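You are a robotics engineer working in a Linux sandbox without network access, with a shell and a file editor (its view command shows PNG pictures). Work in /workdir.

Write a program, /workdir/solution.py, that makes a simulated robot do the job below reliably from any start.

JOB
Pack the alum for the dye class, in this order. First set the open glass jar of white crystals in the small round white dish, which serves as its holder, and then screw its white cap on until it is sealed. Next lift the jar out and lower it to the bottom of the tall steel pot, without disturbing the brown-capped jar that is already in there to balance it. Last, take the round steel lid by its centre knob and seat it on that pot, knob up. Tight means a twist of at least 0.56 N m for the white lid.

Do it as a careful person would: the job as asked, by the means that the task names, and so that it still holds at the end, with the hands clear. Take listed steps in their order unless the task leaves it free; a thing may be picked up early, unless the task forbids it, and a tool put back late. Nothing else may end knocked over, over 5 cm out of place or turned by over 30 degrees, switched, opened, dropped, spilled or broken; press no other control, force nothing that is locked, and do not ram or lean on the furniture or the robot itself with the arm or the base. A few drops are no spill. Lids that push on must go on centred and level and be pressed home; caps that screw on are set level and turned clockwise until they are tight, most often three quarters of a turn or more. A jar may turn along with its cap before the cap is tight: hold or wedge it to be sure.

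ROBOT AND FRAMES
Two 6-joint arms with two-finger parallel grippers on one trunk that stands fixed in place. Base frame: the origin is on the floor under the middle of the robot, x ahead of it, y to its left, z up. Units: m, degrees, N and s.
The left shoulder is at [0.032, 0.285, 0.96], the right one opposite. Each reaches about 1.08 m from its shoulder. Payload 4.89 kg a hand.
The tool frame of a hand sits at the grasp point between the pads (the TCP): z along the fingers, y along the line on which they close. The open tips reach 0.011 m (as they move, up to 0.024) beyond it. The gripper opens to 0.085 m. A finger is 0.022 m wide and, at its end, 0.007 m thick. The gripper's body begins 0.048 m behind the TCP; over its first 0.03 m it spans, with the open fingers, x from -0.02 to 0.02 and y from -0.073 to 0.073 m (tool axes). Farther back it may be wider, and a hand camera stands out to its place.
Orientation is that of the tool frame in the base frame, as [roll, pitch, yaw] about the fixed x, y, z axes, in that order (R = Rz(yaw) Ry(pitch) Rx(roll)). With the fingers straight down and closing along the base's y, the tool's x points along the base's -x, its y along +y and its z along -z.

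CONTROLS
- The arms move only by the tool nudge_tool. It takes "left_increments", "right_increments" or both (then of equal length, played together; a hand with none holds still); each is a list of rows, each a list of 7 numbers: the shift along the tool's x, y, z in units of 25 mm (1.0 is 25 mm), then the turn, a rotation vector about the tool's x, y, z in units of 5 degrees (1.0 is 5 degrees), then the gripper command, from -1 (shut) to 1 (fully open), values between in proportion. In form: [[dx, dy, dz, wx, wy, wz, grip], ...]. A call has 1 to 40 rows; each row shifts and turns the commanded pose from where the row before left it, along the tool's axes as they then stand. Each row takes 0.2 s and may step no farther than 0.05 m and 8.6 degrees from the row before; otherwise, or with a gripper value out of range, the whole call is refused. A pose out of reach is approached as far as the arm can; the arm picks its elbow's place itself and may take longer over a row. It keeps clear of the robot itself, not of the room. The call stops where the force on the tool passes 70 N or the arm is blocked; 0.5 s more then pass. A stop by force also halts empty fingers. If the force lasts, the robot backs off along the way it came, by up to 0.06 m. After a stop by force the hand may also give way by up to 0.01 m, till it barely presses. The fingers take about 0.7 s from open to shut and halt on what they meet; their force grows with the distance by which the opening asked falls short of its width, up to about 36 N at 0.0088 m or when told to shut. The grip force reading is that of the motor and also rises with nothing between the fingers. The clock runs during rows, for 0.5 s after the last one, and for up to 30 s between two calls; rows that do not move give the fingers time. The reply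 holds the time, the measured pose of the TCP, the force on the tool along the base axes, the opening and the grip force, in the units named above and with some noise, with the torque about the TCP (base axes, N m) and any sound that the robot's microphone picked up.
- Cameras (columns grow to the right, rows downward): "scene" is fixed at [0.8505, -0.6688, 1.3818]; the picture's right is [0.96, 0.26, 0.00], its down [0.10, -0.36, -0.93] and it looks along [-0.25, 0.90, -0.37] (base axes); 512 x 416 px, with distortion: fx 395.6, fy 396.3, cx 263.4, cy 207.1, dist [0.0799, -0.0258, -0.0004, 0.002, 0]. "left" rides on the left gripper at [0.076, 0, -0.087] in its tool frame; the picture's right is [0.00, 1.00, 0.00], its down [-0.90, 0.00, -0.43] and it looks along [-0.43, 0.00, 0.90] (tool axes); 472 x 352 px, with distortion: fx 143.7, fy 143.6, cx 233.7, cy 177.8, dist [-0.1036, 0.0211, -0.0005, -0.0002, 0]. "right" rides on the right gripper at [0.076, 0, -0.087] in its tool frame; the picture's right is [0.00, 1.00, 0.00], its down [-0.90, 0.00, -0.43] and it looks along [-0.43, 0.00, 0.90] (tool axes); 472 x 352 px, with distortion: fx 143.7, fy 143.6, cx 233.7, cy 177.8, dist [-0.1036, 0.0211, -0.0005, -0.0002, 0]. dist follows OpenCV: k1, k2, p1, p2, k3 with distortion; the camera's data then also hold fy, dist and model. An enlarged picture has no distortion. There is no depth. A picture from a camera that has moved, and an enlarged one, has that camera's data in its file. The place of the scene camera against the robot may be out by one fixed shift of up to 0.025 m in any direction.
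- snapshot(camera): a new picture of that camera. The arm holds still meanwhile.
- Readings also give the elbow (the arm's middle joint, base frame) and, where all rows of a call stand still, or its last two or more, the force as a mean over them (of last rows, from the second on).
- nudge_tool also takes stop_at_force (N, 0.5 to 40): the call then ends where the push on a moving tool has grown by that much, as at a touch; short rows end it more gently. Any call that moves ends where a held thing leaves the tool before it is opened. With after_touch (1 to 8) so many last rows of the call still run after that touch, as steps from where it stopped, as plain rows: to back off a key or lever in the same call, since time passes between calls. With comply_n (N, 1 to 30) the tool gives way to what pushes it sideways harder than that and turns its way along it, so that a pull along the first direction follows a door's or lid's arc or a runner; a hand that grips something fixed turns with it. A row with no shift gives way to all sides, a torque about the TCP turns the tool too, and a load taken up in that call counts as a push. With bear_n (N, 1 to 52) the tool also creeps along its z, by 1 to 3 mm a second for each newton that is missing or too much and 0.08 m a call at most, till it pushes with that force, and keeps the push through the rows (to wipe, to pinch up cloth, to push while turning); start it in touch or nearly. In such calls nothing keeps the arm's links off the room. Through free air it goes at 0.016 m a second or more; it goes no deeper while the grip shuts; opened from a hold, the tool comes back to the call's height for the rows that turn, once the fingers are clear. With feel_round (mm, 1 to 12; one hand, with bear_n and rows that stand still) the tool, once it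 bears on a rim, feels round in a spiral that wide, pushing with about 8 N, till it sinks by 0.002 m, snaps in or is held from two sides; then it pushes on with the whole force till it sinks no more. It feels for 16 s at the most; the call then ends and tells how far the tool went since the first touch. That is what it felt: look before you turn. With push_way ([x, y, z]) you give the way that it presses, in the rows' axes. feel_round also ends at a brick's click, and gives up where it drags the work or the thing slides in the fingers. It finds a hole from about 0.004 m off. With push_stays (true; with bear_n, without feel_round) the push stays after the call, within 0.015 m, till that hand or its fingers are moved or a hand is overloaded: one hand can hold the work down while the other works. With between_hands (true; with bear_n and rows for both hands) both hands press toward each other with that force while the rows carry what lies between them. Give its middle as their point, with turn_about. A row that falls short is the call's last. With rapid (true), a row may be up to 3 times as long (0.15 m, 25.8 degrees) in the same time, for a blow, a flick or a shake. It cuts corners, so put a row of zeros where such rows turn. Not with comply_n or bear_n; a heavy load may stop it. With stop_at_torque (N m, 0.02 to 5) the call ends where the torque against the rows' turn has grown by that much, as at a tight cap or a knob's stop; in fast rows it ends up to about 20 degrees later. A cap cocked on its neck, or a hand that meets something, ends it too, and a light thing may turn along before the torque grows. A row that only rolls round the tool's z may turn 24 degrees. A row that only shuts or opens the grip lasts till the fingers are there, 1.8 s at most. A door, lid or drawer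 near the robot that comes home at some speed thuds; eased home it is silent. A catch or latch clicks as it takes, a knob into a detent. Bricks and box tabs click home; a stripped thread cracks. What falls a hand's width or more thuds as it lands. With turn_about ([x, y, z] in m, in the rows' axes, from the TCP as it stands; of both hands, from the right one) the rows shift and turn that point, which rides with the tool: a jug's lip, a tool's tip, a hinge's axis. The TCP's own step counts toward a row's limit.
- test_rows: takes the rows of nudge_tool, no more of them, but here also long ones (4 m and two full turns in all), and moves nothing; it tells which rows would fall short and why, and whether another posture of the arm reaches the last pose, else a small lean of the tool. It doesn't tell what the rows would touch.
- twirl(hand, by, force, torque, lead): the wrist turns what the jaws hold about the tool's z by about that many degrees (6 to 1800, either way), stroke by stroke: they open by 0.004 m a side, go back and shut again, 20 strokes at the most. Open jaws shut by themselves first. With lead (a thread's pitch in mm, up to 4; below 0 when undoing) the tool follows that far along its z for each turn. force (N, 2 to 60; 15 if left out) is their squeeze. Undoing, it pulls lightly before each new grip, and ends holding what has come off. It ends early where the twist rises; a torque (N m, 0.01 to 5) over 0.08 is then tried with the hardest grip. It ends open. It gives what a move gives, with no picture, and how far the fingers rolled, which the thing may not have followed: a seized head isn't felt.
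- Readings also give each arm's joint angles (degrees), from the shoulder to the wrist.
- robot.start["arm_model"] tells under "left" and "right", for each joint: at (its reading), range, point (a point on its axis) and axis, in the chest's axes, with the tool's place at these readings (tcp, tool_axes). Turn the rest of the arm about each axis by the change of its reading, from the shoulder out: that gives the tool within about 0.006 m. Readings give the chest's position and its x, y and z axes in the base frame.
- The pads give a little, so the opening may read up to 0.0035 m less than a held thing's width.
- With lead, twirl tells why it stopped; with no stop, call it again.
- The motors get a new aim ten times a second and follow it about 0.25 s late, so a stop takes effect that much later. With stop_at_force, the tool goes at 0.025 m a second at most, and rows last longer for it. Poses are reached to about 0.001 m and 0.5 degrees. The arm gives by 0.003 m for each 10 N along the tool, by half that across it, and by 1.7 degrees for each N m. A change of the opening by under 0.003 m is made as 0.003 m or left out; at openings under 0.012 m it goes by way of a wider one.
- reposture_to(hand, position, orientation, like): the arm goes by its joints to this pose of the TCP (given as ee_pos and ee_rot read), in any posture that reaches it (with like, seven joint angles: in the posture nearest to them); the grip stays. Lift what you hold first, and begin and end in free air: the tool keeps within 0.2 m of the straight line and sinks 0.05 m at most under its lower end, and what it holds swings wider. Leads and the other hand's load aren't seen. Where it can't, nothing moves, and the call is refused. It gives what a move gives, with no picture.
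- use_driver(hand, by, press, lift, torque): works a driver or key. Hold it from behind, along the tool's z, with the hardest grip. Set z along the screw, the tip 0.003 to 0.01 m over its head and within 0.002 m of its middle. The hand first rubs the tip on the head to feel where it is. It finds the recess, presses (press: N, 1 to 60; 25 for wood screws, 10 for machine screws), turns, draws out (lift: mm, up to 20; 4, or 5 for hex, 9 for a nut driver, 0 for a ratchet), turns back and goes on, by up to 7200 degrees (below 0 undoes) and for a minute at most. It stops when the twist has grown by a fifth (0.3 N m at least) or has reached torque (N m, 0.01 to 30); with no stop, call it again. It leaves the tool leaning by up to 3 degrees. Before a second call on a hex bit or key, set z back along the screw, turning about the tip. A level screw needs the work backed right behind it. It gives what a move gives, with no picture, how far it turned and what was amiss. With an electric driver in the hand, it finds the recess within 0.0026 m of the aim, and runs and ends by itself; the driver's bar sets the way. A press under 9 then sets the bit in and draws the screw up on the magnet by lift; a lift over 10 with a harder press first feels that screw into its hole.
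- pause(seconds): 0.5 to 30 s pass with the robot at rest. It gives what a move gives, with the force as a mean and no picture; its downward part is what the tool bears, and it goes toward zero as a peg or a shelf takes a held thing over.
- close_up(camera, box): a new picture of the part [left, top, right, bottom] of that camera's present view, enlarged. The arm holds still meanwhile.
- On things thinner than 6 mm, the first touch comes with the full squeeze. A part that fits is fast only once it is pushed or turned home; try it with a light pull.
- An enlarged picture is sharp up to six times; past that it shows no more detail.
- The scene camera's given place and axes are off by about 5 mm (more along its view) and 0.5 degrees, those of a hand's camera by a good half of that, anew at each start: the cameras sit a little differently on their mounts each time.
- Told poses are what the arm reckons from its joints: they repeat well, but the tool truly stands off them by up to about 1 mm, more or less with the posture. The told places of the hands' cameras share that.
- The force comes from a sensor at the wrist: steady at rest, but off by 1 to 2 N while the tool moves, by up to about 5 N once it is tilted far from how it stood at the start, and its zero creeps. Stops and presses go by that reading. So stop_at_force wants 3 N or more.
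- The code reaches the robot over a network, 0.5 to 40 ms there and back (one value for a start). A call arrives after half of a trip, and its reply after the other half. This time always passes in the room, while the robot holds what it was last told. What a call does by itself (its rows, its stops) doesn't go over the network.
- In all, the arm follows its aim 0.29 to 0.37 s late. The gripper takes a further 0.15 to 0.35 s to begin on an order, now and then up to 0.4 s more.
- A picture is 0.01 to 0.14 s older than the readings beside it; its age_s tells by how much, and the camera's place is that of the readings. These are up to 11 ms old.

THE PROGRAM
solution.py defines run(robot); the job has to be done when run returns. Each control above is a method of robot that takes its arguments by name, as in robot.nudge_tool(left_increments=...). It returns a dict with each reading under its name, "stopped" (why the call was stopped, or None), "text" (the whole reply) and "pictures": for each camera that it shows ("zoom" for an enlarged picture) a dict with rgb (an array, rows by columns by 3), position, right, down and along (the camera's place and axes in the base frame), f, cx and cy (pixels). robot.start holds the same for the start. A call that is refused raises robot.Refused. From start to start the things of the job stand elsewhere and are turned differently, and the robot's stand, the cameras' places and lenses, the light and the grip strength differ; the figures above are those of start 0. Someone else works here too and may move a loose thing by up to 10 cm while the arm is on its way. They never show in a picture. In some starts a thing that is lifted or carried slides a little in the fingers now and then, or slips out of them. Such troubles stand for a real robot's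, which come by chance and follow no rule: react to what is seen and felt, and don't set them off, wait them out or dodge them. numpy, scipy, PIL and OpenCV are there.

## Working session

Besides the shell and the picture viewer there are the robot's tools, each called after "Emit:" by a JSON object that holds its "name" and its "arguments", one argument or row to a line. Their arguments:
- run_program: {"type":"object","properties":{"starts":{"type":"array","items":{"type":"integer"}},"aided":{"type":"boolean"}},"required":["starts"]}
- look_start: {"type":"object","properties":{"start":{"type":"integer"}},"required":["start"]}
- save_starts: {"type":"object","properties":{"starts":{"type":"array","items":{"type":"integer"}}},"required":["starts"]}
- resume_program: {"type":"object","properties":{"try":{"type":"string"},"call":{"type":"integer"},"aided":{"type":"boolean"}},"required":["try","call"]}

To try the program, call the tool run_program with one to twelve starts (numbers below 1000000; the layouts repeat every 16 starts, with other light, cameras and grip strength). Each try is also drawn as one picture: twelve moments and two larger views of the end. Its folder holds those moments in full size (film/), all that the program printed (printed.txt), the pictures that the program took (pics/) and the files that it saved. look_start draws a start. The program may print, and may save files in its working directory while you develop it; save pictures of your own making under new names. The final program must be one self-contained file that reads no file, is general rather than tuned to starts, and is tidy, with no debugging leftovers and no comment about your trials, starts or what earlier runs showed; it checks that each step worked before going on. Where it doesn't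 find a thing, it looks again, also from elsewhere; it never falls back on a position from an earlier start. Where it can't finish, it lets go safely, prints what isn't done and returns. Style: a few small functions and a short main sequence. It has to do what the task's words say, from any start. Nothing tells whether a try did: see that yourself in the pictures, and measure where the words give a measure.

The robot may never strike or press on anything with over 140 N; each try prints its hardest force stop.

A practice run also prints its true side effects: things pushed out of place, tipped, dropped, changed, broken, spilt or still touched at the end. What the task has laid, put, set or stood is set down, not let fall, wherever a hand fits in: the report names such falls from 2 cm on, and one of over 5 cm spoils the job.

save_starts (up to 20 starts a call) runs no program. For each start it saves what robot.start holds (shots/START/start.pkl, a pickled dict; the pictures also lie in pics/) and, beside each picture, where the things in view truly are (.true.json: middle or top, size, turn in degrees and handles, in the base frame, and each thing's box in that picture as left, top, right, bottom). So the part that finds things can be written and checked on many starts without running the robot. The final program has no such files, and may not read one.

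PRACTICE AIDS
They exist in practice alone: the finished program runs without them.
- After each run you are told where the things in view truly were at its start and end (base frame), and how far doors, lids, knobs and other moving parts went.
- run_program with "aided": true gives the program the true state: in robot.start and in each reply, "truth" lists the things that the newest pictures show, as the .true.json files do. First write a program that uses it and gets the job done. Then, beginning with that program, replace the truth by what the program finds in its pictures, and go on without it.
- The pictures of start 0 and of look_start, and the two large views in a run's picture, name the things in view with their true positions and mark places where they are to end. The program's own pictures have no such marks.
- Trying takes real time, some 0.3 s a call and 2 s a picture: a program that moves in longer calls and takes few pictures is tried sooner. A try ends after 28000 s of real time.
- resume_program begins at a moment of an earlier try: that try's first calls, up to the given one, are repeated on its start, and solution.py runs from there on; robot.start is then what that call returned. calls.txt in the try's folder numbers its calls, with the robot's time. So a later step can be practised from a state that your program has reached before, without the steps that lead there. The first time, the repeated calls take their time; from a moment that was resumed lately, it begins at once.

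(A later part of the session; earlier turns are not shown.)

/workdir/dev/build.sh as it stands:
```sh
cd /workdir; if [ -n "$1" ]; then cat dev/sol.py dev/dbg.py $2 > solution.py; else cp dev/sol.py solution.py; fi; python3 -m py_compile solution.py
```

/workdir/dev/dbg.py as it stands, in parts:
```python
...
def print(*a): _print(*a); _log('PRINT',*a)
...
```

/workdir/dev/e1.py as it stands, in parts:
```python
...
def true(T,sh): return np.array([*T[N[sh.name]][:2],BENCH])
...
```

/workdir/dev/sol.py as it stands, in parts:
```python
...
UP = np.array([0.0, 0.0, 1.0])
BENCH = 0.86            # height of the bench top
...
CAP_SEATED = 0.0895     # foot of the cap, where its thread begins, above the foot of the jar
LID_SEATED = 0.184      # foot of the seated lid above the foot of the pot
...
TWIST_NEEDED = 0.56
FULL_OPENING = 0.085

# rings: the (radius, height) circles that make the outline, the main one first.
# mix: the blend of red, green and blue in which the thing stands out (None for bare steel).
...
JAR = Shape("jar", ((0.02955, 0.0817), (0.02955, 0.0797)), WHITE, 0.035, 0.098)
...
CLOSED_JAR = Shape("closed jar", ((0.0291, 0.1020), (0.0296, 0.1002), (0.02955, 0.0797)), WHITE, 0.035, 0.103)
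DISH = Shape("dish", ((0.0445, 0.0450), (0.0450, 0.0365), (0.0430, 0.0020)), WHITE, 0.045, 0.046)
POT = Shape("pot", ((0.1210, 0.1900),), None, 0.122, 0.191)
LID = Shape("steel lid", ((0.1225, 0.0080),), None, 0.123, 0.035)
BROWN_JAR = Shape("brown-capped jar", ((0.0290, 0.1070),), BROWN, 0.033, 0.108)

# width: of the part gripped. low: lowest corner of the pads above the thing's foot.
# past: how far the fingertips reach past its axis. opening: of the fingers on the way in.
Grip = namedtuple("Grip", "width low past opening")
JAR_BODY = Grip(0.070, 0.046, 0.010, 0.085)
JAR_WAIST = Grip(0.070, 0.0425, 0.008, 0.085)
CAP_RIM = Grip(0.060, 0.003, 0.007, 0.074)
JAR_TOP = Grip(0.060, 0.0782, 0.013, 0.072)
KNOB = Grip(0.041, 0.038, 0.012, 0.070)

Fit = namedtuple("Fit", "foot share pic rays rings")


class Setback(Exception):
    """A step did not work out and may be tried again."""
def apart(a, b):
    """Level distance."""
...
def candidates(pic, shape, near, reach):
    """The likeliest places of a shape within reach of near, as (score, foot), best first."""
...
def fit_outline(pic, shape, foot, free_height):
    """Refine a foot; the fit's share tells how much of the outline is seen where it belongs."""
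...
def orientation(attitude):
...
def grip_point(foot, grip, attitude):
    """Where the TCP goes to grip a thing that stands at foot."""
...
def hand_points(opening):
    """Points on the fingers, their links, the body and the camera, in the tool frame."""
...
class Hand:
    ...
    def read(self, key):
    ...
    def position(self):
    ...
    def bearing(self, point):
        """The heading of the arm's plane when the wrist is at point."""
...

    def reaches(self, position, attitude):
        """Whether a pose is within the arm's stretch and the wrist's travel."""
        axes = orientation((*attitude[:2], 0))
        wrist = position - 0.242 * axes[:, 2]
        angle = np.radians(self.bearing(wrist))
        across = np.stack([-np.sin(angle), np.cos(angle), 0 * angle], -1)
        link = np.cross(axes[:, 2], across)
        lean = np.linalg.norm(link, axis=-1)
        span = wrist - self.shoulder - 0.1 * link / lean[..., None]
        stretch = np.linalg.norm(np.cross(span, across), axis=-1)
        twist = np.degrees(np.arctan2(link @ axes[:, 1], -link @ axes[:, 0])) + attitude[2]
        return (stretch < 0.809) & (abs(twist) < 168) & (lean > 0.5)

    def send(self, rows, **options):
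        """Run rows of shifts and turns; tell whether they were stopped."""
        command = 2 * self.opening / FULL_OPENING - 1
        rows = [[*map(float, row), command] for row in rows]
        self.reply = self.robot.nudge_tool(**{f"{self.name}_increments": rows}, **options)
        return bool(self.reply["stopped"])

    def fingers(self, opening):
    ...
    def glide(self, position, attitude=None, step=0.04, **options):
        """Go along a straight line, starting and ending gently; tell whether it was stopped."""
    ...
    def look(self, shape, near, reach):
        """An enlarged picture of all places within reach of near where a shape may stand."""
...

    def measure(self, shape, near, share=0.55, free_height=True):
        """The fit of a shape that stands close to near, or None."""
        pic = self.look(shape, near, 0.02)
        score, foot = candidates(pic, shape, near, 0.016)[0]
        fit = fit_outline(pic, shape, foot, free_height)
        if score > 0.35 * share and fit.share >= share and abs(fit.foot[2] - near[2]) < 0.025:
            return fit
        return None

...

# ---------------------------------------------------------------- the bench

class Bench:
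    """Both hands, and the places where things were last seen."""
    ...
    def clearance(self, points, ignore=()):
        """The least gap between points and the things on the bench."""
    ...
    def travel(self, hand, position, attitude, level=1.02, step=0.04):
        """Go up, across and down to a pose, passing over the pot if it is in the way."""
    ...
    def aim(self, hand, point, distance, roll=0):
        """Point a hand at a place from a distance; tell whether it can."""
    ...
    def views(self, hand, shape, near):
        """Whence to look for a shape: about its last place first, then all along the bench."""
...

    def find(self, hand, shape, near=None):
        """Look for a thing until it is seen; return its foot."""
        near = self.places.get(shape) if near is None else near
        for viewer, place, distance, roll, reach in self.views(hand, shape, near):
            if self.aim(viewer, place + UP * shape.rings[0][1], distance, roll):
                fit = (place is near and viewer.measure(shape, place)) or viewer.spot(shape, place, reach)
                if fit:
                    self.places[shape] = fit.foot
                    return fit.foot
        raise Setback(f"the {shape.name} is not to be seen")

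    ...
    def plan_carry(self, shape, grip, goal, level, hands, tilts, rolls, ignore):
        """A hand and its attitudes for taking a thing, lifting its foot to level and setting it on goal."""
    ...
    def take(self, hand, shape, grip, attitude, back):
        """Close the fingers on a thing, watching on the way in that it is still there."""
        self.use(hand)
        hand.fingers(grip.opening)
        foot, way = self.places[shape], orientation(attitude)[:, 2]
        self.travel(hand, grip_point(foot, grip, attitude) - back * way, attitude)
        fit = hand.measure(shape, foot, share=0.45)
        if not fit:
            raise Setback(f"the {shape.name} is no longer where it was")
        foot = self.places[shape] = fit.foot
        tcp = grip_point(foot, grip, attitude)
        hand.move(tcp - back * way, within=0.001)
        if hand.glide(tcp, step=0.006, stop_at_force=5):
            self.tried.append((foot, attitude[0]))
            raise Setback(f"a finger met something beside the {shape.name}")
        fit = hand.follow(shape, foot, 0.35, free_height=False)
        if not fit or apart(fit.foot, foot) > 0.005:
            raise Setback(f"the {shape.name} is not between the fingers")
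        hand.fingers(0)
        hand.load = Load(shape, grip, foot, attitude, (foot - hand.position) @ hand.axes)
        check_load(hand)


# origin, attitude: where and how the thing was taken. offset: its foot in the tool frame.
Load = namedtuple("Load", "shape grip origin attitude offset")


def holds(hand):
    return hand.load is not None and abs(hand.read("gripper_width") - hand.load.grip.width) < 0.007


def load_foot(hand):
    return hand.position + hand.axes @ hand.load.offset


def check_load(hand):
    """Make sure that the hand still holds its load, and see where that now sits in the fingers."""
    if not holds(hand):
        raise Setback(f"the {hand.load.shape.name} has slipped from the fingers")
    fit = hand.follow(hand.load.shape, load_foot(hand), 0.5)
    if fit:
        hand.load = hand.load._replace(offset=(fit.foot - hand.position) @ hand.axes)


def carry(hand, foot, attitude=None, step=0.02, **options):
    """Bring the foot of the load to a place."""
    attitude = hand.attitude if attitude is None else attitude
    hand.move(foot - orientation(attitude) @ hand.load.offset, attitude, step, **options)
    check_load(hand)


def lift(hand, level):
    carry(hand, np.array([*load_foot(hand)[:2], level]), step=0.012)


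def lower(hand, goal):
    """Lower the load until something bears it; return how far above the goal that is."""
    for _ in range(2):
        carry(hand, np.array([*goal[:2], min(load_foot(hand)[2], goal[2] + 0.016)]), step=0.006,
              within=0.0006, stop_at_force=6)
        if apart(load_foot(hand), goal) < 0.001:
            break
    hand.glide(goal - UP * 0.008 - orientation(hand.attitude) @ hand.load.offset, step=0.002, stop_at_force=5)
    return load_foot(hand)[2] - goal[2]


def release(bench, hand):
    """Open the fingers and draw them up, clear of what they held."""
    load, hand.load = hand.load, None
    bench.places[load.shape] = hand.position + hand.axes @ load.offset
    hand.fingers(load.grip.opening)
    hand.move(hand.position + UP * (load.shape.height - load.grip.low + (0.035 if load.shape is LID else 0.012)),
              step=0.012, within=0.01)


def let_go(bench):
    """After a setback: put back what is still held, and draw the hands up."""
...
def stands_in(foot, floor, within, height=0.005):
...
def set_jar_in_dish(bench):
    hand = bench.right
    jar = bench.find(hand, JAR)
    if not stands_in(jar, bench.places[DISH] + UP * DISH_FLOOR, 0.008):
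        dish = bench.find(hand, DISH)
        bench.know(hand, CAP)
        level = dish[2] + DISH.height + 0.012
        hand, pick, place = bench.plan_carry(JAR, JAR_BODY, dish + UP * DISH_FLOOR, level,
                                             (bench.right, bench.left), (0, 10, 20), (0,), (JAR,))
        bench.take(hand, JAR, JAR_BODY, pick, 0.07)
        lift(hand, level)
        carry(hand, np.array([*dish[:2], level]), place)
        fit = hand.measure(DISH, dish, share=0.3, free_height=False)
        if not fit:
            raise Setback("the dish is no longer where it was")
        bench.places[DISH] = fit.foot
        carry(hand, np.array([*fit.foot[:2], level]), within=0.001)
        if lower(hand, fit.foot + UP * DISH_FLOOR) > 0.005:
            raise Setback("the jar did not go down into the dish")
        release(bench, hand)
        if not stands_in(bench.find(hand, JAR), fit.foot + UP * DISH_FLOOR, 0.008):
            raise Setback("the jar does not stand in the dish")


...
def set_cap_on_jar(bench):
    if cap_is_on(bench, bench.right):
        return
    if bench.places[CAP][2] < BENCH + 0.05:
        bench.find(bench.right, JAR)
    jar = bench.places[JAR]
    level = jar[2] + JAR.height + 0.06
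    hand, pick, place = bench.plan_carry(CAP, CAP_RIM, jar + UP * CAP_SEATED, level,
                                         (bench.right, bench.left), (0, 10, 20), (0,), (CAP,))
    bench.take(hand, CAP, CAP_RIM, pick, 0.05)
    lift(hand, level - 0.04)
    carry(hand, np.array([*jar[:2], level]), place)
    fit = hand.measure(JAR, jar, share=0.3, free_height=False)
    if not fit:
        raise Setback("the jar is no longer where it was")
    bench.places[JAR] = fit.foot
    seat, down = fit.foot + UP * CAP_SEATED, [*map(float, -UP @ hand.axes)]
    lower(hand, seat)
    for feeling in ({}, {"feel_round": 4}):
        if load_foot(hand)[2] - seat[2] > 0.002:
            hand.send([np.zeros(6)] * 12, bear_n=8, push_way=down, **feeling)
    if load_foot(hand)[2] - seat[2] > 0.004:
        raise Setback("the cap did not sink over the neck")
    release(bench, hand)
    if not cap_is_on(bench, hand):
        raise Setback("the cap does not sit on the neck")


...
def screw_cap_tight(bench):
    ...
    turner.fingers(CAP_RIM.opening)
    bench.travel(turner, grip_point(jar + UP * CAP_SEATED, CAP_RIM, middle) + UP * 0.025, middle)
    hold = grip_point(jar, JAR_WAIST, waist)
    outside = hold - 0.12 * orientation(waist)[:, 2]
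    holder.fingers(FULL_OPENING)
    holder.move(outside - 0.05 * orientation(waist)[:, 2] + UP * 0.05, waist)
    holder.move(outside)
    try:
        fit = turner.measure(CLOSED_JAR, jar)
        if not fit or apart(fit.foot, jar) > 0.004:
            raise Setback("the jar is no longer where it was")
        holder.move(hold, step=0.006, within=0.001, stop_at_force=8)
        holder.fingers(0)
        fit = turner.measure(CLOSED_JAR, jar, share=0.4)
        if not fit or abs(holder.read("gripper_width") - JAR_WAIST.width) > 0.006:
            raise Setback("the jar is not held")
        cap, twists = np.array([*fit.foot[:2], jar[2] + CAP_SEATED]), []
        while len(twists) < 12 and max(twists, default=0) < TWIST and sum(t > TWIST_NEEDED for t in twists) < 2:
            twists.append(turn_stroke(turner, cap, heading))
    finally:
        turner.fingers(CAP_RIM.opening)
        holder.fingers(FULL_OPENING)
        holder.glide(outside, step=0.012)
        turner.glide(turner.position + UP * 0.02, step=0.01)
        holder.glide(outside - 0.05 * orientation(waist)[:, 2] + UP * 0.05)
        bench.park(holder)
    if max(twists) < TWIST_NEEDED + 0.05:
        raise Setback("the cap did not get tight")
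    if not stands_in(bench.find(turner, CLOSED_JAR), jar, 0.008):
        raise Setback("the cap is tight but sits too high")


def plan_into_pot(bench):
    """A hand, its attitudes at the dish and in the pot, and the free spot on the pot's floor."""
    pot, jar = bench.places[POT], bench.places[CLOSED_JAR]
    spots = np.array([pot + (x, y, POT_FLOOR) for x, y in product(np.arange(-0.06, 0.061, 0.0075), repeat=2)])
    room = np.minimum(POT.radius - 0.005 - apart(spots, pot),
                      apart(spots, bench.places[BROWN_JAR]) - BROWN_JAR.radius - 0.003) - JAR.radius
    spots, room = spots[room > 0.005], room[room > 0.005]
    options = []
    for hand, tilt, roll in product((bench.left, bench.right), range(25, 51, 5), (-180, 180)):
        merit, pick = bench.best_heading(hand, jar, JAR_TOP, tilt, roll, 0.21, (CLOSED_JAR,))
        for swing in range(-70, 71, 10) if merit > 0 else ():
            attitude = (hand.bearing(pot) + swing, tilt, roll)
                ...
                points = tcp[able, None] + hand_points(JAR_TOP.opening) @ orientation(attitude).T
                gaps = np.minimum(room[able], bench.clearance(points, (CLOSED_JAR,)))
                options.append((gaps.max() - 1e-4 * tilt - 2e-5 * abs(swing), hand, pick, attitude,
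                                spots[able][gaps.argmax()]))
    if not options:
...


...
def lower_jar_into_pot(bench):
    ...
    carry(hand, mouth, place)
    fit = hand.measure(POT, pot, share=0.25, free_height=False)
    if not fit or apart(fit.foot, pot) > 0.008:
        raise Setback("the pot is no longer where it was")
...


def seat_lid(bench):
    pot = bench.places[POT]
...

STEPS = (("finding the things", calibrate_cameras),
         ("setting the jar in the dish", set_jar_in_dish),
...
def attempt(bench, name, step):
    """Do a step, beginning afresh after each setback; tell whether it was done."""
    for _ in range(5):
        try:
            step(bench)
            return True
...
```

```bash
cd /workdir
python3 - <<'EOF'
s=open('dev/sol.py').read()
def rep(a,b,n=1):
    global s
    assert s.count(a)==n,(a,s.count(a))
    s=s.replace(a,b)
def between(a,b,new):
    global s
    i=s.index(a); j=s.index(b,i); s=s[:i]+new+s[j:]
between('# width: of the part gripped','Fit = namedtuple','''# width: of the part gripped. low: lowest corner of the pads above the thing's foot.
# past: how far the fingertips reach past its axis. opening: of the fingers on the way in.
# slide: how far the thing may slide in the fingers before it is put back and taken afresh.
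Grip = namedtuple("Grip", "width low past opening slide")
JAR_BODY = Grip(0.070, 0.046, 0.010, 0.085, np.inf)
JAR_WAIST = Grip(0.070, 0.0425, 0.008, 0.085, np.inf)
JAR_TOP = Grip(0.060, 0.0782, 0.013, 0.072, np.inf)
CAP_RIM = Grip(0.060, 0.003, 0.007, 0.074, 0.005)
KNOB = Grip(0.041, 0.038, 0.012, 0.070, 0.006)

''')
between('    def reaches(self','    def send(self','''    def wrist(self, position, attitude):
        """For a pose of the TCP: the wrist's two corners and the end of the forearm."""
        axis = orientation(attitude)[:, 2]
        last = position - 0.242 * axis
        angle = np.radians(self.bearing(last))
        across = np.stack([-np.sin(angle), np.cos(angle), 0 * angle], -1)
        link = np.cross(axis, across)
        first = last - 0.1 * link / np.linalg.norm(link, axis=-1, keepdims=True)
        return last, first, first + 0.134 * self.side * across

    def reaches(self, position, attitude):
        """Whether a pose is within the arm's stretch and the wrist's travel."""
        last, first, forearm = self.wrist(position, attitude)
        x, y, z = orientation((*attitude[:2], 0)).T
        twist = np.degrees(np.arctan2((last - first) @ y, (first - last) @ x)) + attitude[2]
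        stretch = np.linalg.norm(forearm - self.shoulder, axis=-1)
        return (stretch < 0.809) & (abs(twist) < 168) & (abs((forearm - first) @ z) < 0.116)

''')
between('    def measure(self','# ---------------------------------------------------------------- the bench','''    def measure(self, shape, near, score=0.25, share=0.6, reach=0.016, free_height=True):
        """The best fit of a shape that stands close to near, or None."""
        pic = self.look(shape, near, reach + 0.004)
        found = candidates(pic, shape, near, reach)
        fits = [fit_outline(pic, shape, foot, free_height) for s, foot in found if s > max(score, 0.6 * found[0][0])]
        return max((fit for fit in fits if fit.share >= share and abs(fit.foot[2] - near[2]) < 0.025),
                   key=lambda fit: fit.share, default=None)

    def follow(self, shape, near, share=0.5, free_height=True):
        """The same for a shape close to the fingers, whose shadow may hide its colour."""
        return self.measure(shape._replace(mix=None), near, 0.2, share, free_height=free_height)

    def spot(self, shape, near, reach):
        """The fit of a shape that stands within reach of near, or None."""
        for score, foot in candidates(self.look(shape, near, reach), shape, near, reach):
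            fit = score > 0.25 and self.measure(shape, foot, reach=0.028)
            if fit:
                return fit
        return None


''')
rep('''    def find(self, hand, shape, near=None):
        """Look for a thing until it is seen; return its foot."""
        near = self.places.get(shape) if near is None else near
        for viewer, place, distance, roll, reach in self.views(hand, shape, near):
            if self.aim(viewer, place + UP * shape.rings[0][1], distance, roll):
                fit = (place is near and viewer.measure(shape, place)) or viewer.spot(shape, place, reach)
''','''    def find(self, hand, shape, near=None):
        """Look for a thing until it is seen; return its foot."""
        last = self.places.get(shape)
        for viewer, place, distance, roll, reach in self.views(hand, shape, last if near is None else near):
            if self.aim(viewer, place + UP * shape.rings[0][1], distance, roll):
                fit = (place is last and viewer.measure(shape, place)) or viewer.spot(shape, place, reach)
''')
rep('fit = hand.measure(shape, foot, share=0.45)','fit = hand.follow(shape, foot, 0.6)')
between('        hand.fingers(0)\n        hand.load = Load','def carry(','''        hand.fingers(0)
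        fit = hand.follow(shape, foot) or fit
        offset = (fit.foot - hand.position) @ hand.axes
        hand.load = Load(shape, grip, offset, (hand.position, attitude, offset))
        check_grip(hand)


# offset: the thing's foot in the tool frame. taken: the TCP, attitude and offset when it was taken.
Load = namedtuple("Load", "shape grip offset taken")


def holds(hand):
    return hand.load is not None and abs(hand.read("gripper_width") - hand.load.grip.width) < 0.007


def check_grip(hand):
    if not holds(hand):
        raise Setback(f"the {hand.load.shape.name} is not in the fingers")


def load_foot(hand):
    return hand.position + hand.axes @ hand.load.offset


def check_load(hand):
    """Make sure that the hand still holds its load well, and see where that now sits in the fingers."""
    check_grip(hand)
    load = hand.load
    fit = hand.follow(load.shape, load_foot(hand))
    offset = (fit.foot - hand.position) @ hand.axes if fit else load.offset
    if (np.linalg.norm(offset - load.taken[2]) if fit else 1) > load.grip.slide:
        raise Setback(f"the {load.shape.name} has slid in the fingers")
    hand.load = load._replace(offset=offset)


''')
between('def lower(hand, goal)','def release(','''def lower(hand, goal):
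    """Lower the load until something bears it; return how far above the goal that is."""
    for _ in range(2):
        carry(hand, np.array([*goal[:2], min(load_foot(hand)[2], goal[2] + 0.012)]), step=0.006,
              within=0.0006, stop_at_force=6)
        if apart(load_foot(hand), goal) < 0.001:
            break
    hand.glide(goal - UP * 0.008 - orientation(hand.attitude) @ hand.load.offset, step=0.002, stop_at_force=5)
    check_grip(hand)
    return load_foot(hand)[2] - goal[2]


def fit_onto(hand, seat, within):
    """Lower a lid onto its seat; where it lands on the rim, feel round until it sinks."""
    if lower(hand, seat) > within:
        hand.send([np.zeros(6)] * 3, bear_n=8, feel_round=4, push_way=[*map(float, -UP @ hand.axes)])
        if load_foot(hand)[2] - seat[2] > within:
            raise Setback(f"the {hand.load.shape.name} did not go down onto its seat")


''')
between('                load = hand.load\n                above','                release(bench, hand)','''                origin, attitude, _ = hand.load.taken
                if apart(hand.position, origin) > 0.01 or hand.position[2] > origin[2] + 0.05:
                    rise = 0.03 if apart(hand.position, origin) > 0.01 else 0
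                    bench.travel(hand, origin + UP * 0.05, attitude, level=hand.position[2] + rise, step=0.02)
                hand.glide(origin - UP * 0.005, step=0.004, stop_at_force=5)
''')
rep('fit = hand.measure(DISH, dish, share=0.3, free_height=False)','fit = hand.measure(DISH, dish, share=0.45, free_height=False)')
between('    fit = hand.measure(JAR, jar, share=0.3','    release(bench, hand)\n    if not cap_is_on','''    fit = hand.measure(JAR, jar, score=0.2, share=0.45, free_height=False)
    if not fit:
        raise Setback("the jar is no longer where it was")
    bench.places[JAR] = fit.foot
    fit_onto(hand, fit.foot + UP * CAP_SEATED, 0.003)
''')
rep('fit = turner.measure(CLOSED_JAR, jar)','fit = turner.follow(CLOSED_JAR, jar)')
rep('fit = turner.measure(CLOSED_JAR, jar, share=0.4)','fit = turner.follow(CLOSED_JAR, jar)')
rep('''    if not stands_in(bench.find(turner, CLOSED_JAR), jar, 0.008):
        raise Setback("the cap is tight but sits too high")''','''    if not stands_in(bench.find(turner, CLOSED_JAR), jar, 0.010, 0.008):
        raise Setback("the closed jar does not stand in the dish")''')
rep('''                gaps = np.minimum(room[able], bench.clearance(points, (CLOSED_JAR,)))
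''','''                last, first, forearm = hand.wrist(tcp[able], attitude)
                arm = np.hstack([np.linspace(last, first, 5, axis=1), np.linspace(first, forearm, 7, axis=1)])
                gaps = np.min([room[able], bench.clearance(points, (CLOSED_JAR,)),
                               bench.clearance(arm, (CLOSED_JAR,)) - WRIST_RADIUS], axis=0)
''')
rep('FULL_OPENING = 0.085\n','FULL_OPENING = 0.085\nWRIST_RADIUS = 0.062\n')
rep('''    fit = hand.measure(POT, pot, share=0.25, free_height=False)
    if not fit or apart(fit.foot, pot) > 0.008:''','''    if not hand.measure(POT, pot, share=0.25, reach=0.008, free_height=False):''')
between('def seat_lid(bench)','STEPS = (','''def lid_is_seated(bench, lid):
    return stands_in(lid, bench.places[POT] + UP * LID_SEATED, 0.004, 0.0027)


def seat_lid(bench):
    lid = bench.find(bench.left, LID)
    pot = bench.find(bench.left, POT) if apart(lid, bench.places[POT]) > 0.1 else bench.places[POT]
    if lid_is_seated(bench, lid):
        return
    level = pot[2] + POT.height + 0.025
    hand, pick, place = bench.plan_carry(LID, KNOB, pot + UP * LID_SEATED, level, (bench.left, bench.right),
                                         (35, 40, 45, 50, 55), (-180, 180), (LID,))
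    bench.take(hand, LID, KNOB, pick, 0.07)
    if apart(lid, pot) > 0.1:
        # rise clear of the pot's handles, and of the spouts that reach out behind the pot
        lift(hand, BENCH + 0.07)
        foot = pot + (load_foot(hand) - pot) * max(1, 0.31 / apart(lid, pot))
        carry(hand, np.array([min(foot[0], pot[0] - 0.02), foot[1], BENCH + 0.07]), step=0.01)
        lift(hand, level)
        carry(hand, np.array([pot[0] - 0.01, pot[1], level]), place)
    carry(hand, pot + (-0.006, 0, LID_SEATED + 0.013), step=0.006, stop_at_force=6)
    fit_onto(hand, pot + UP * LID_SEATED, 0.0035)
    release(bench, hand)
    if not lid_is_seated(bench, bench.find(hand, LID)):
        raise Setback("the lid is not seated")


''')
rep('for _ in range(5):\n        try:\n            step','for _ in range(8):\n        try:\n            step')
open('dev/sol.py','w').write(s)
EOF
cat > dev/pl.py <<'EOF'
import sys,glob,json,pickle,numpy as np,time
sys.path.insert(0,'/workdir/dev')
import sol
from sol import *
class Rb: pass
def bench(s):
    r=Rb(); r.start=pickle.load(open(f'/workdir/shots/{s}/start.pkl','rb')); b=Bench(r); T={}
    for f in glob.glob(f'/workdir/shots/{s}/pics/*.true.json'):
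        d=json.load(open(f)); d=d if isinstance(d,list) else d.get('things',d)
        for t in d: T[t['name']]=t
    g=lambda k: np.array([*T[k].get('centre',T[k].get('top'))[:2],.86])
    return b,g
if __name__=='__main__':
  for s in range(16):
    b,g=bench(s); pot=g('mordant pot'); b.places={POT:pot,DISH:g('weighing dish'),CLOSED_JAR:g('weighing dish')+UP*.008,BROWN_JAR:pot+(.005,.059,0)}
    h,pick,a,spot=plan_into_pot(b); tcp=grip_point(spot,JAR_TOP,a); W,J,F=h.wrist(tcp,a)
    arm=np.vstack([np.linspace(W,J,9),np.linspace(J,F,13)])
    print(s,pot[:2],h.name,np.round(pick),np.round(a),(spot-pot)[:2].round(3),'hand %.3f arm %.3f wall %.3f brown %.3f'%(b.clearance(tcp+hand_points(.072)@orientation(a).T,(CLOSED_JAR,)),b.clearance(arm,(CLOSED_JAR,)),.1165-.035-apart(spot,pot),apart(spot,b.places[BROWN_JAR])-.071))
EOF
python3 dev/pl.py
```

```text
0 [0.887 0.02 ] left [ -39.   30. -180.] [ -57.   30. -180.] [ 0.022 -0.045] hand 0.028 arm 0.091 wall 0.031 brown 0.034
1 [ 0.887 -0.13 ] right [   4.   30. -180.] [ -49.   30. -180.] [ 0.03  -0.038] hand 0.031 arm 0.100 wall 0.033 brown 0.029
2 [ 0.887 -0.13 ] right [  -2.   30. -180.] [ -49.   30. -180.] [ 0.03  -0.038] hand 0.031 arm 0.100 wall 0.033 brown 0.029
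3 [ 0.887 -0.03 ] left [ -45.   35. -180.] [ -70.   35. -180.] [ 0.    -0.038] hand 0.026 arm 0.093 wall 0.044 brown 0.026
4 [0.937 0.02 ] left [ -38.   40. -180.] [ -57.   40. -180.] [ 0.008 -0.038] hand 0.020 arm 0.082 wall 0.043 brown 0.026
5 [ 0.887 -0.13 ] right [   3.   30. -180.] [ -49.   30. -180.] [ 0.03  -0.038] hand 0.031 arm 0.100 wall 0.033 brown 0.029
6 [ 0.937 -0.08 ] right [  -1.   40. -180.] [ -27.   40. -180.] [ 0.03  -0.045] hand 0.011 arm 0.078 wall 0.027 brown 0.036
7 [ 0.887 -0.03 ] left [ -39.   35. -180.] [ -70.   35. -180.] [ 0.    -0.038] hand 0.026 arm 0.093 wall 0.044 brown 0.026
8 [ 0.887 -0.08 ] right [   3.   30. -180.] [ -36.   30. -180.] [ 0.037 -0.037] hand 0.024 arm 0.093 wall 0.028 brown 0.031
9 [ 0.887 -0.13 ] right [   3.   30. -180.] [ -49.   30. -180.] [ 0.03  -0.038] hand 0.031 arm 0.100 wall 0.033 brown 0.029
10 [0.887 0.02 ] left [ -42.   30. -180.] [ -57.   30. -180.] [ 0.022 -0.045] hand 0.028 arm 0.091 wall 0.031 brown 0.034
11 [0.937 0.02 ] left [ -33.   40. -180.] [ -57.   40. -180.] [ 0.008 -0.038] hand 0.020 arm 0.082 wall 0.043 brown 0.026
12 [ 0.887 -0.13 ] right [  -2.   30. -180.] [ -49.   30. -180.] [ 0.03  -0.038] hand 0.031 arm 0.100 wall 0.033 brown 0.029
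13 [ 0.887 -0.03 ] left [ -40.   35. -180.] [ -70.   35. -180.] [ 0.    -0.038] hand 0.026 arm 0.093 wall 0.044 brown 0.026
14 [0.887 0.07 ] left [ -32.   35. -180.] [ -84.   35. -180.] [ 0.    -0.045] hand 0.032 arm 0.101 wall 0.037 brown 0.033
15 [ 0.937 -0.08 ] right [  -1.   40. -180.] [ -27.   40. -180.] [ 0.03  -0.045] hand 0.011 arm 0.078 wall 0.027 brown 0.036
```

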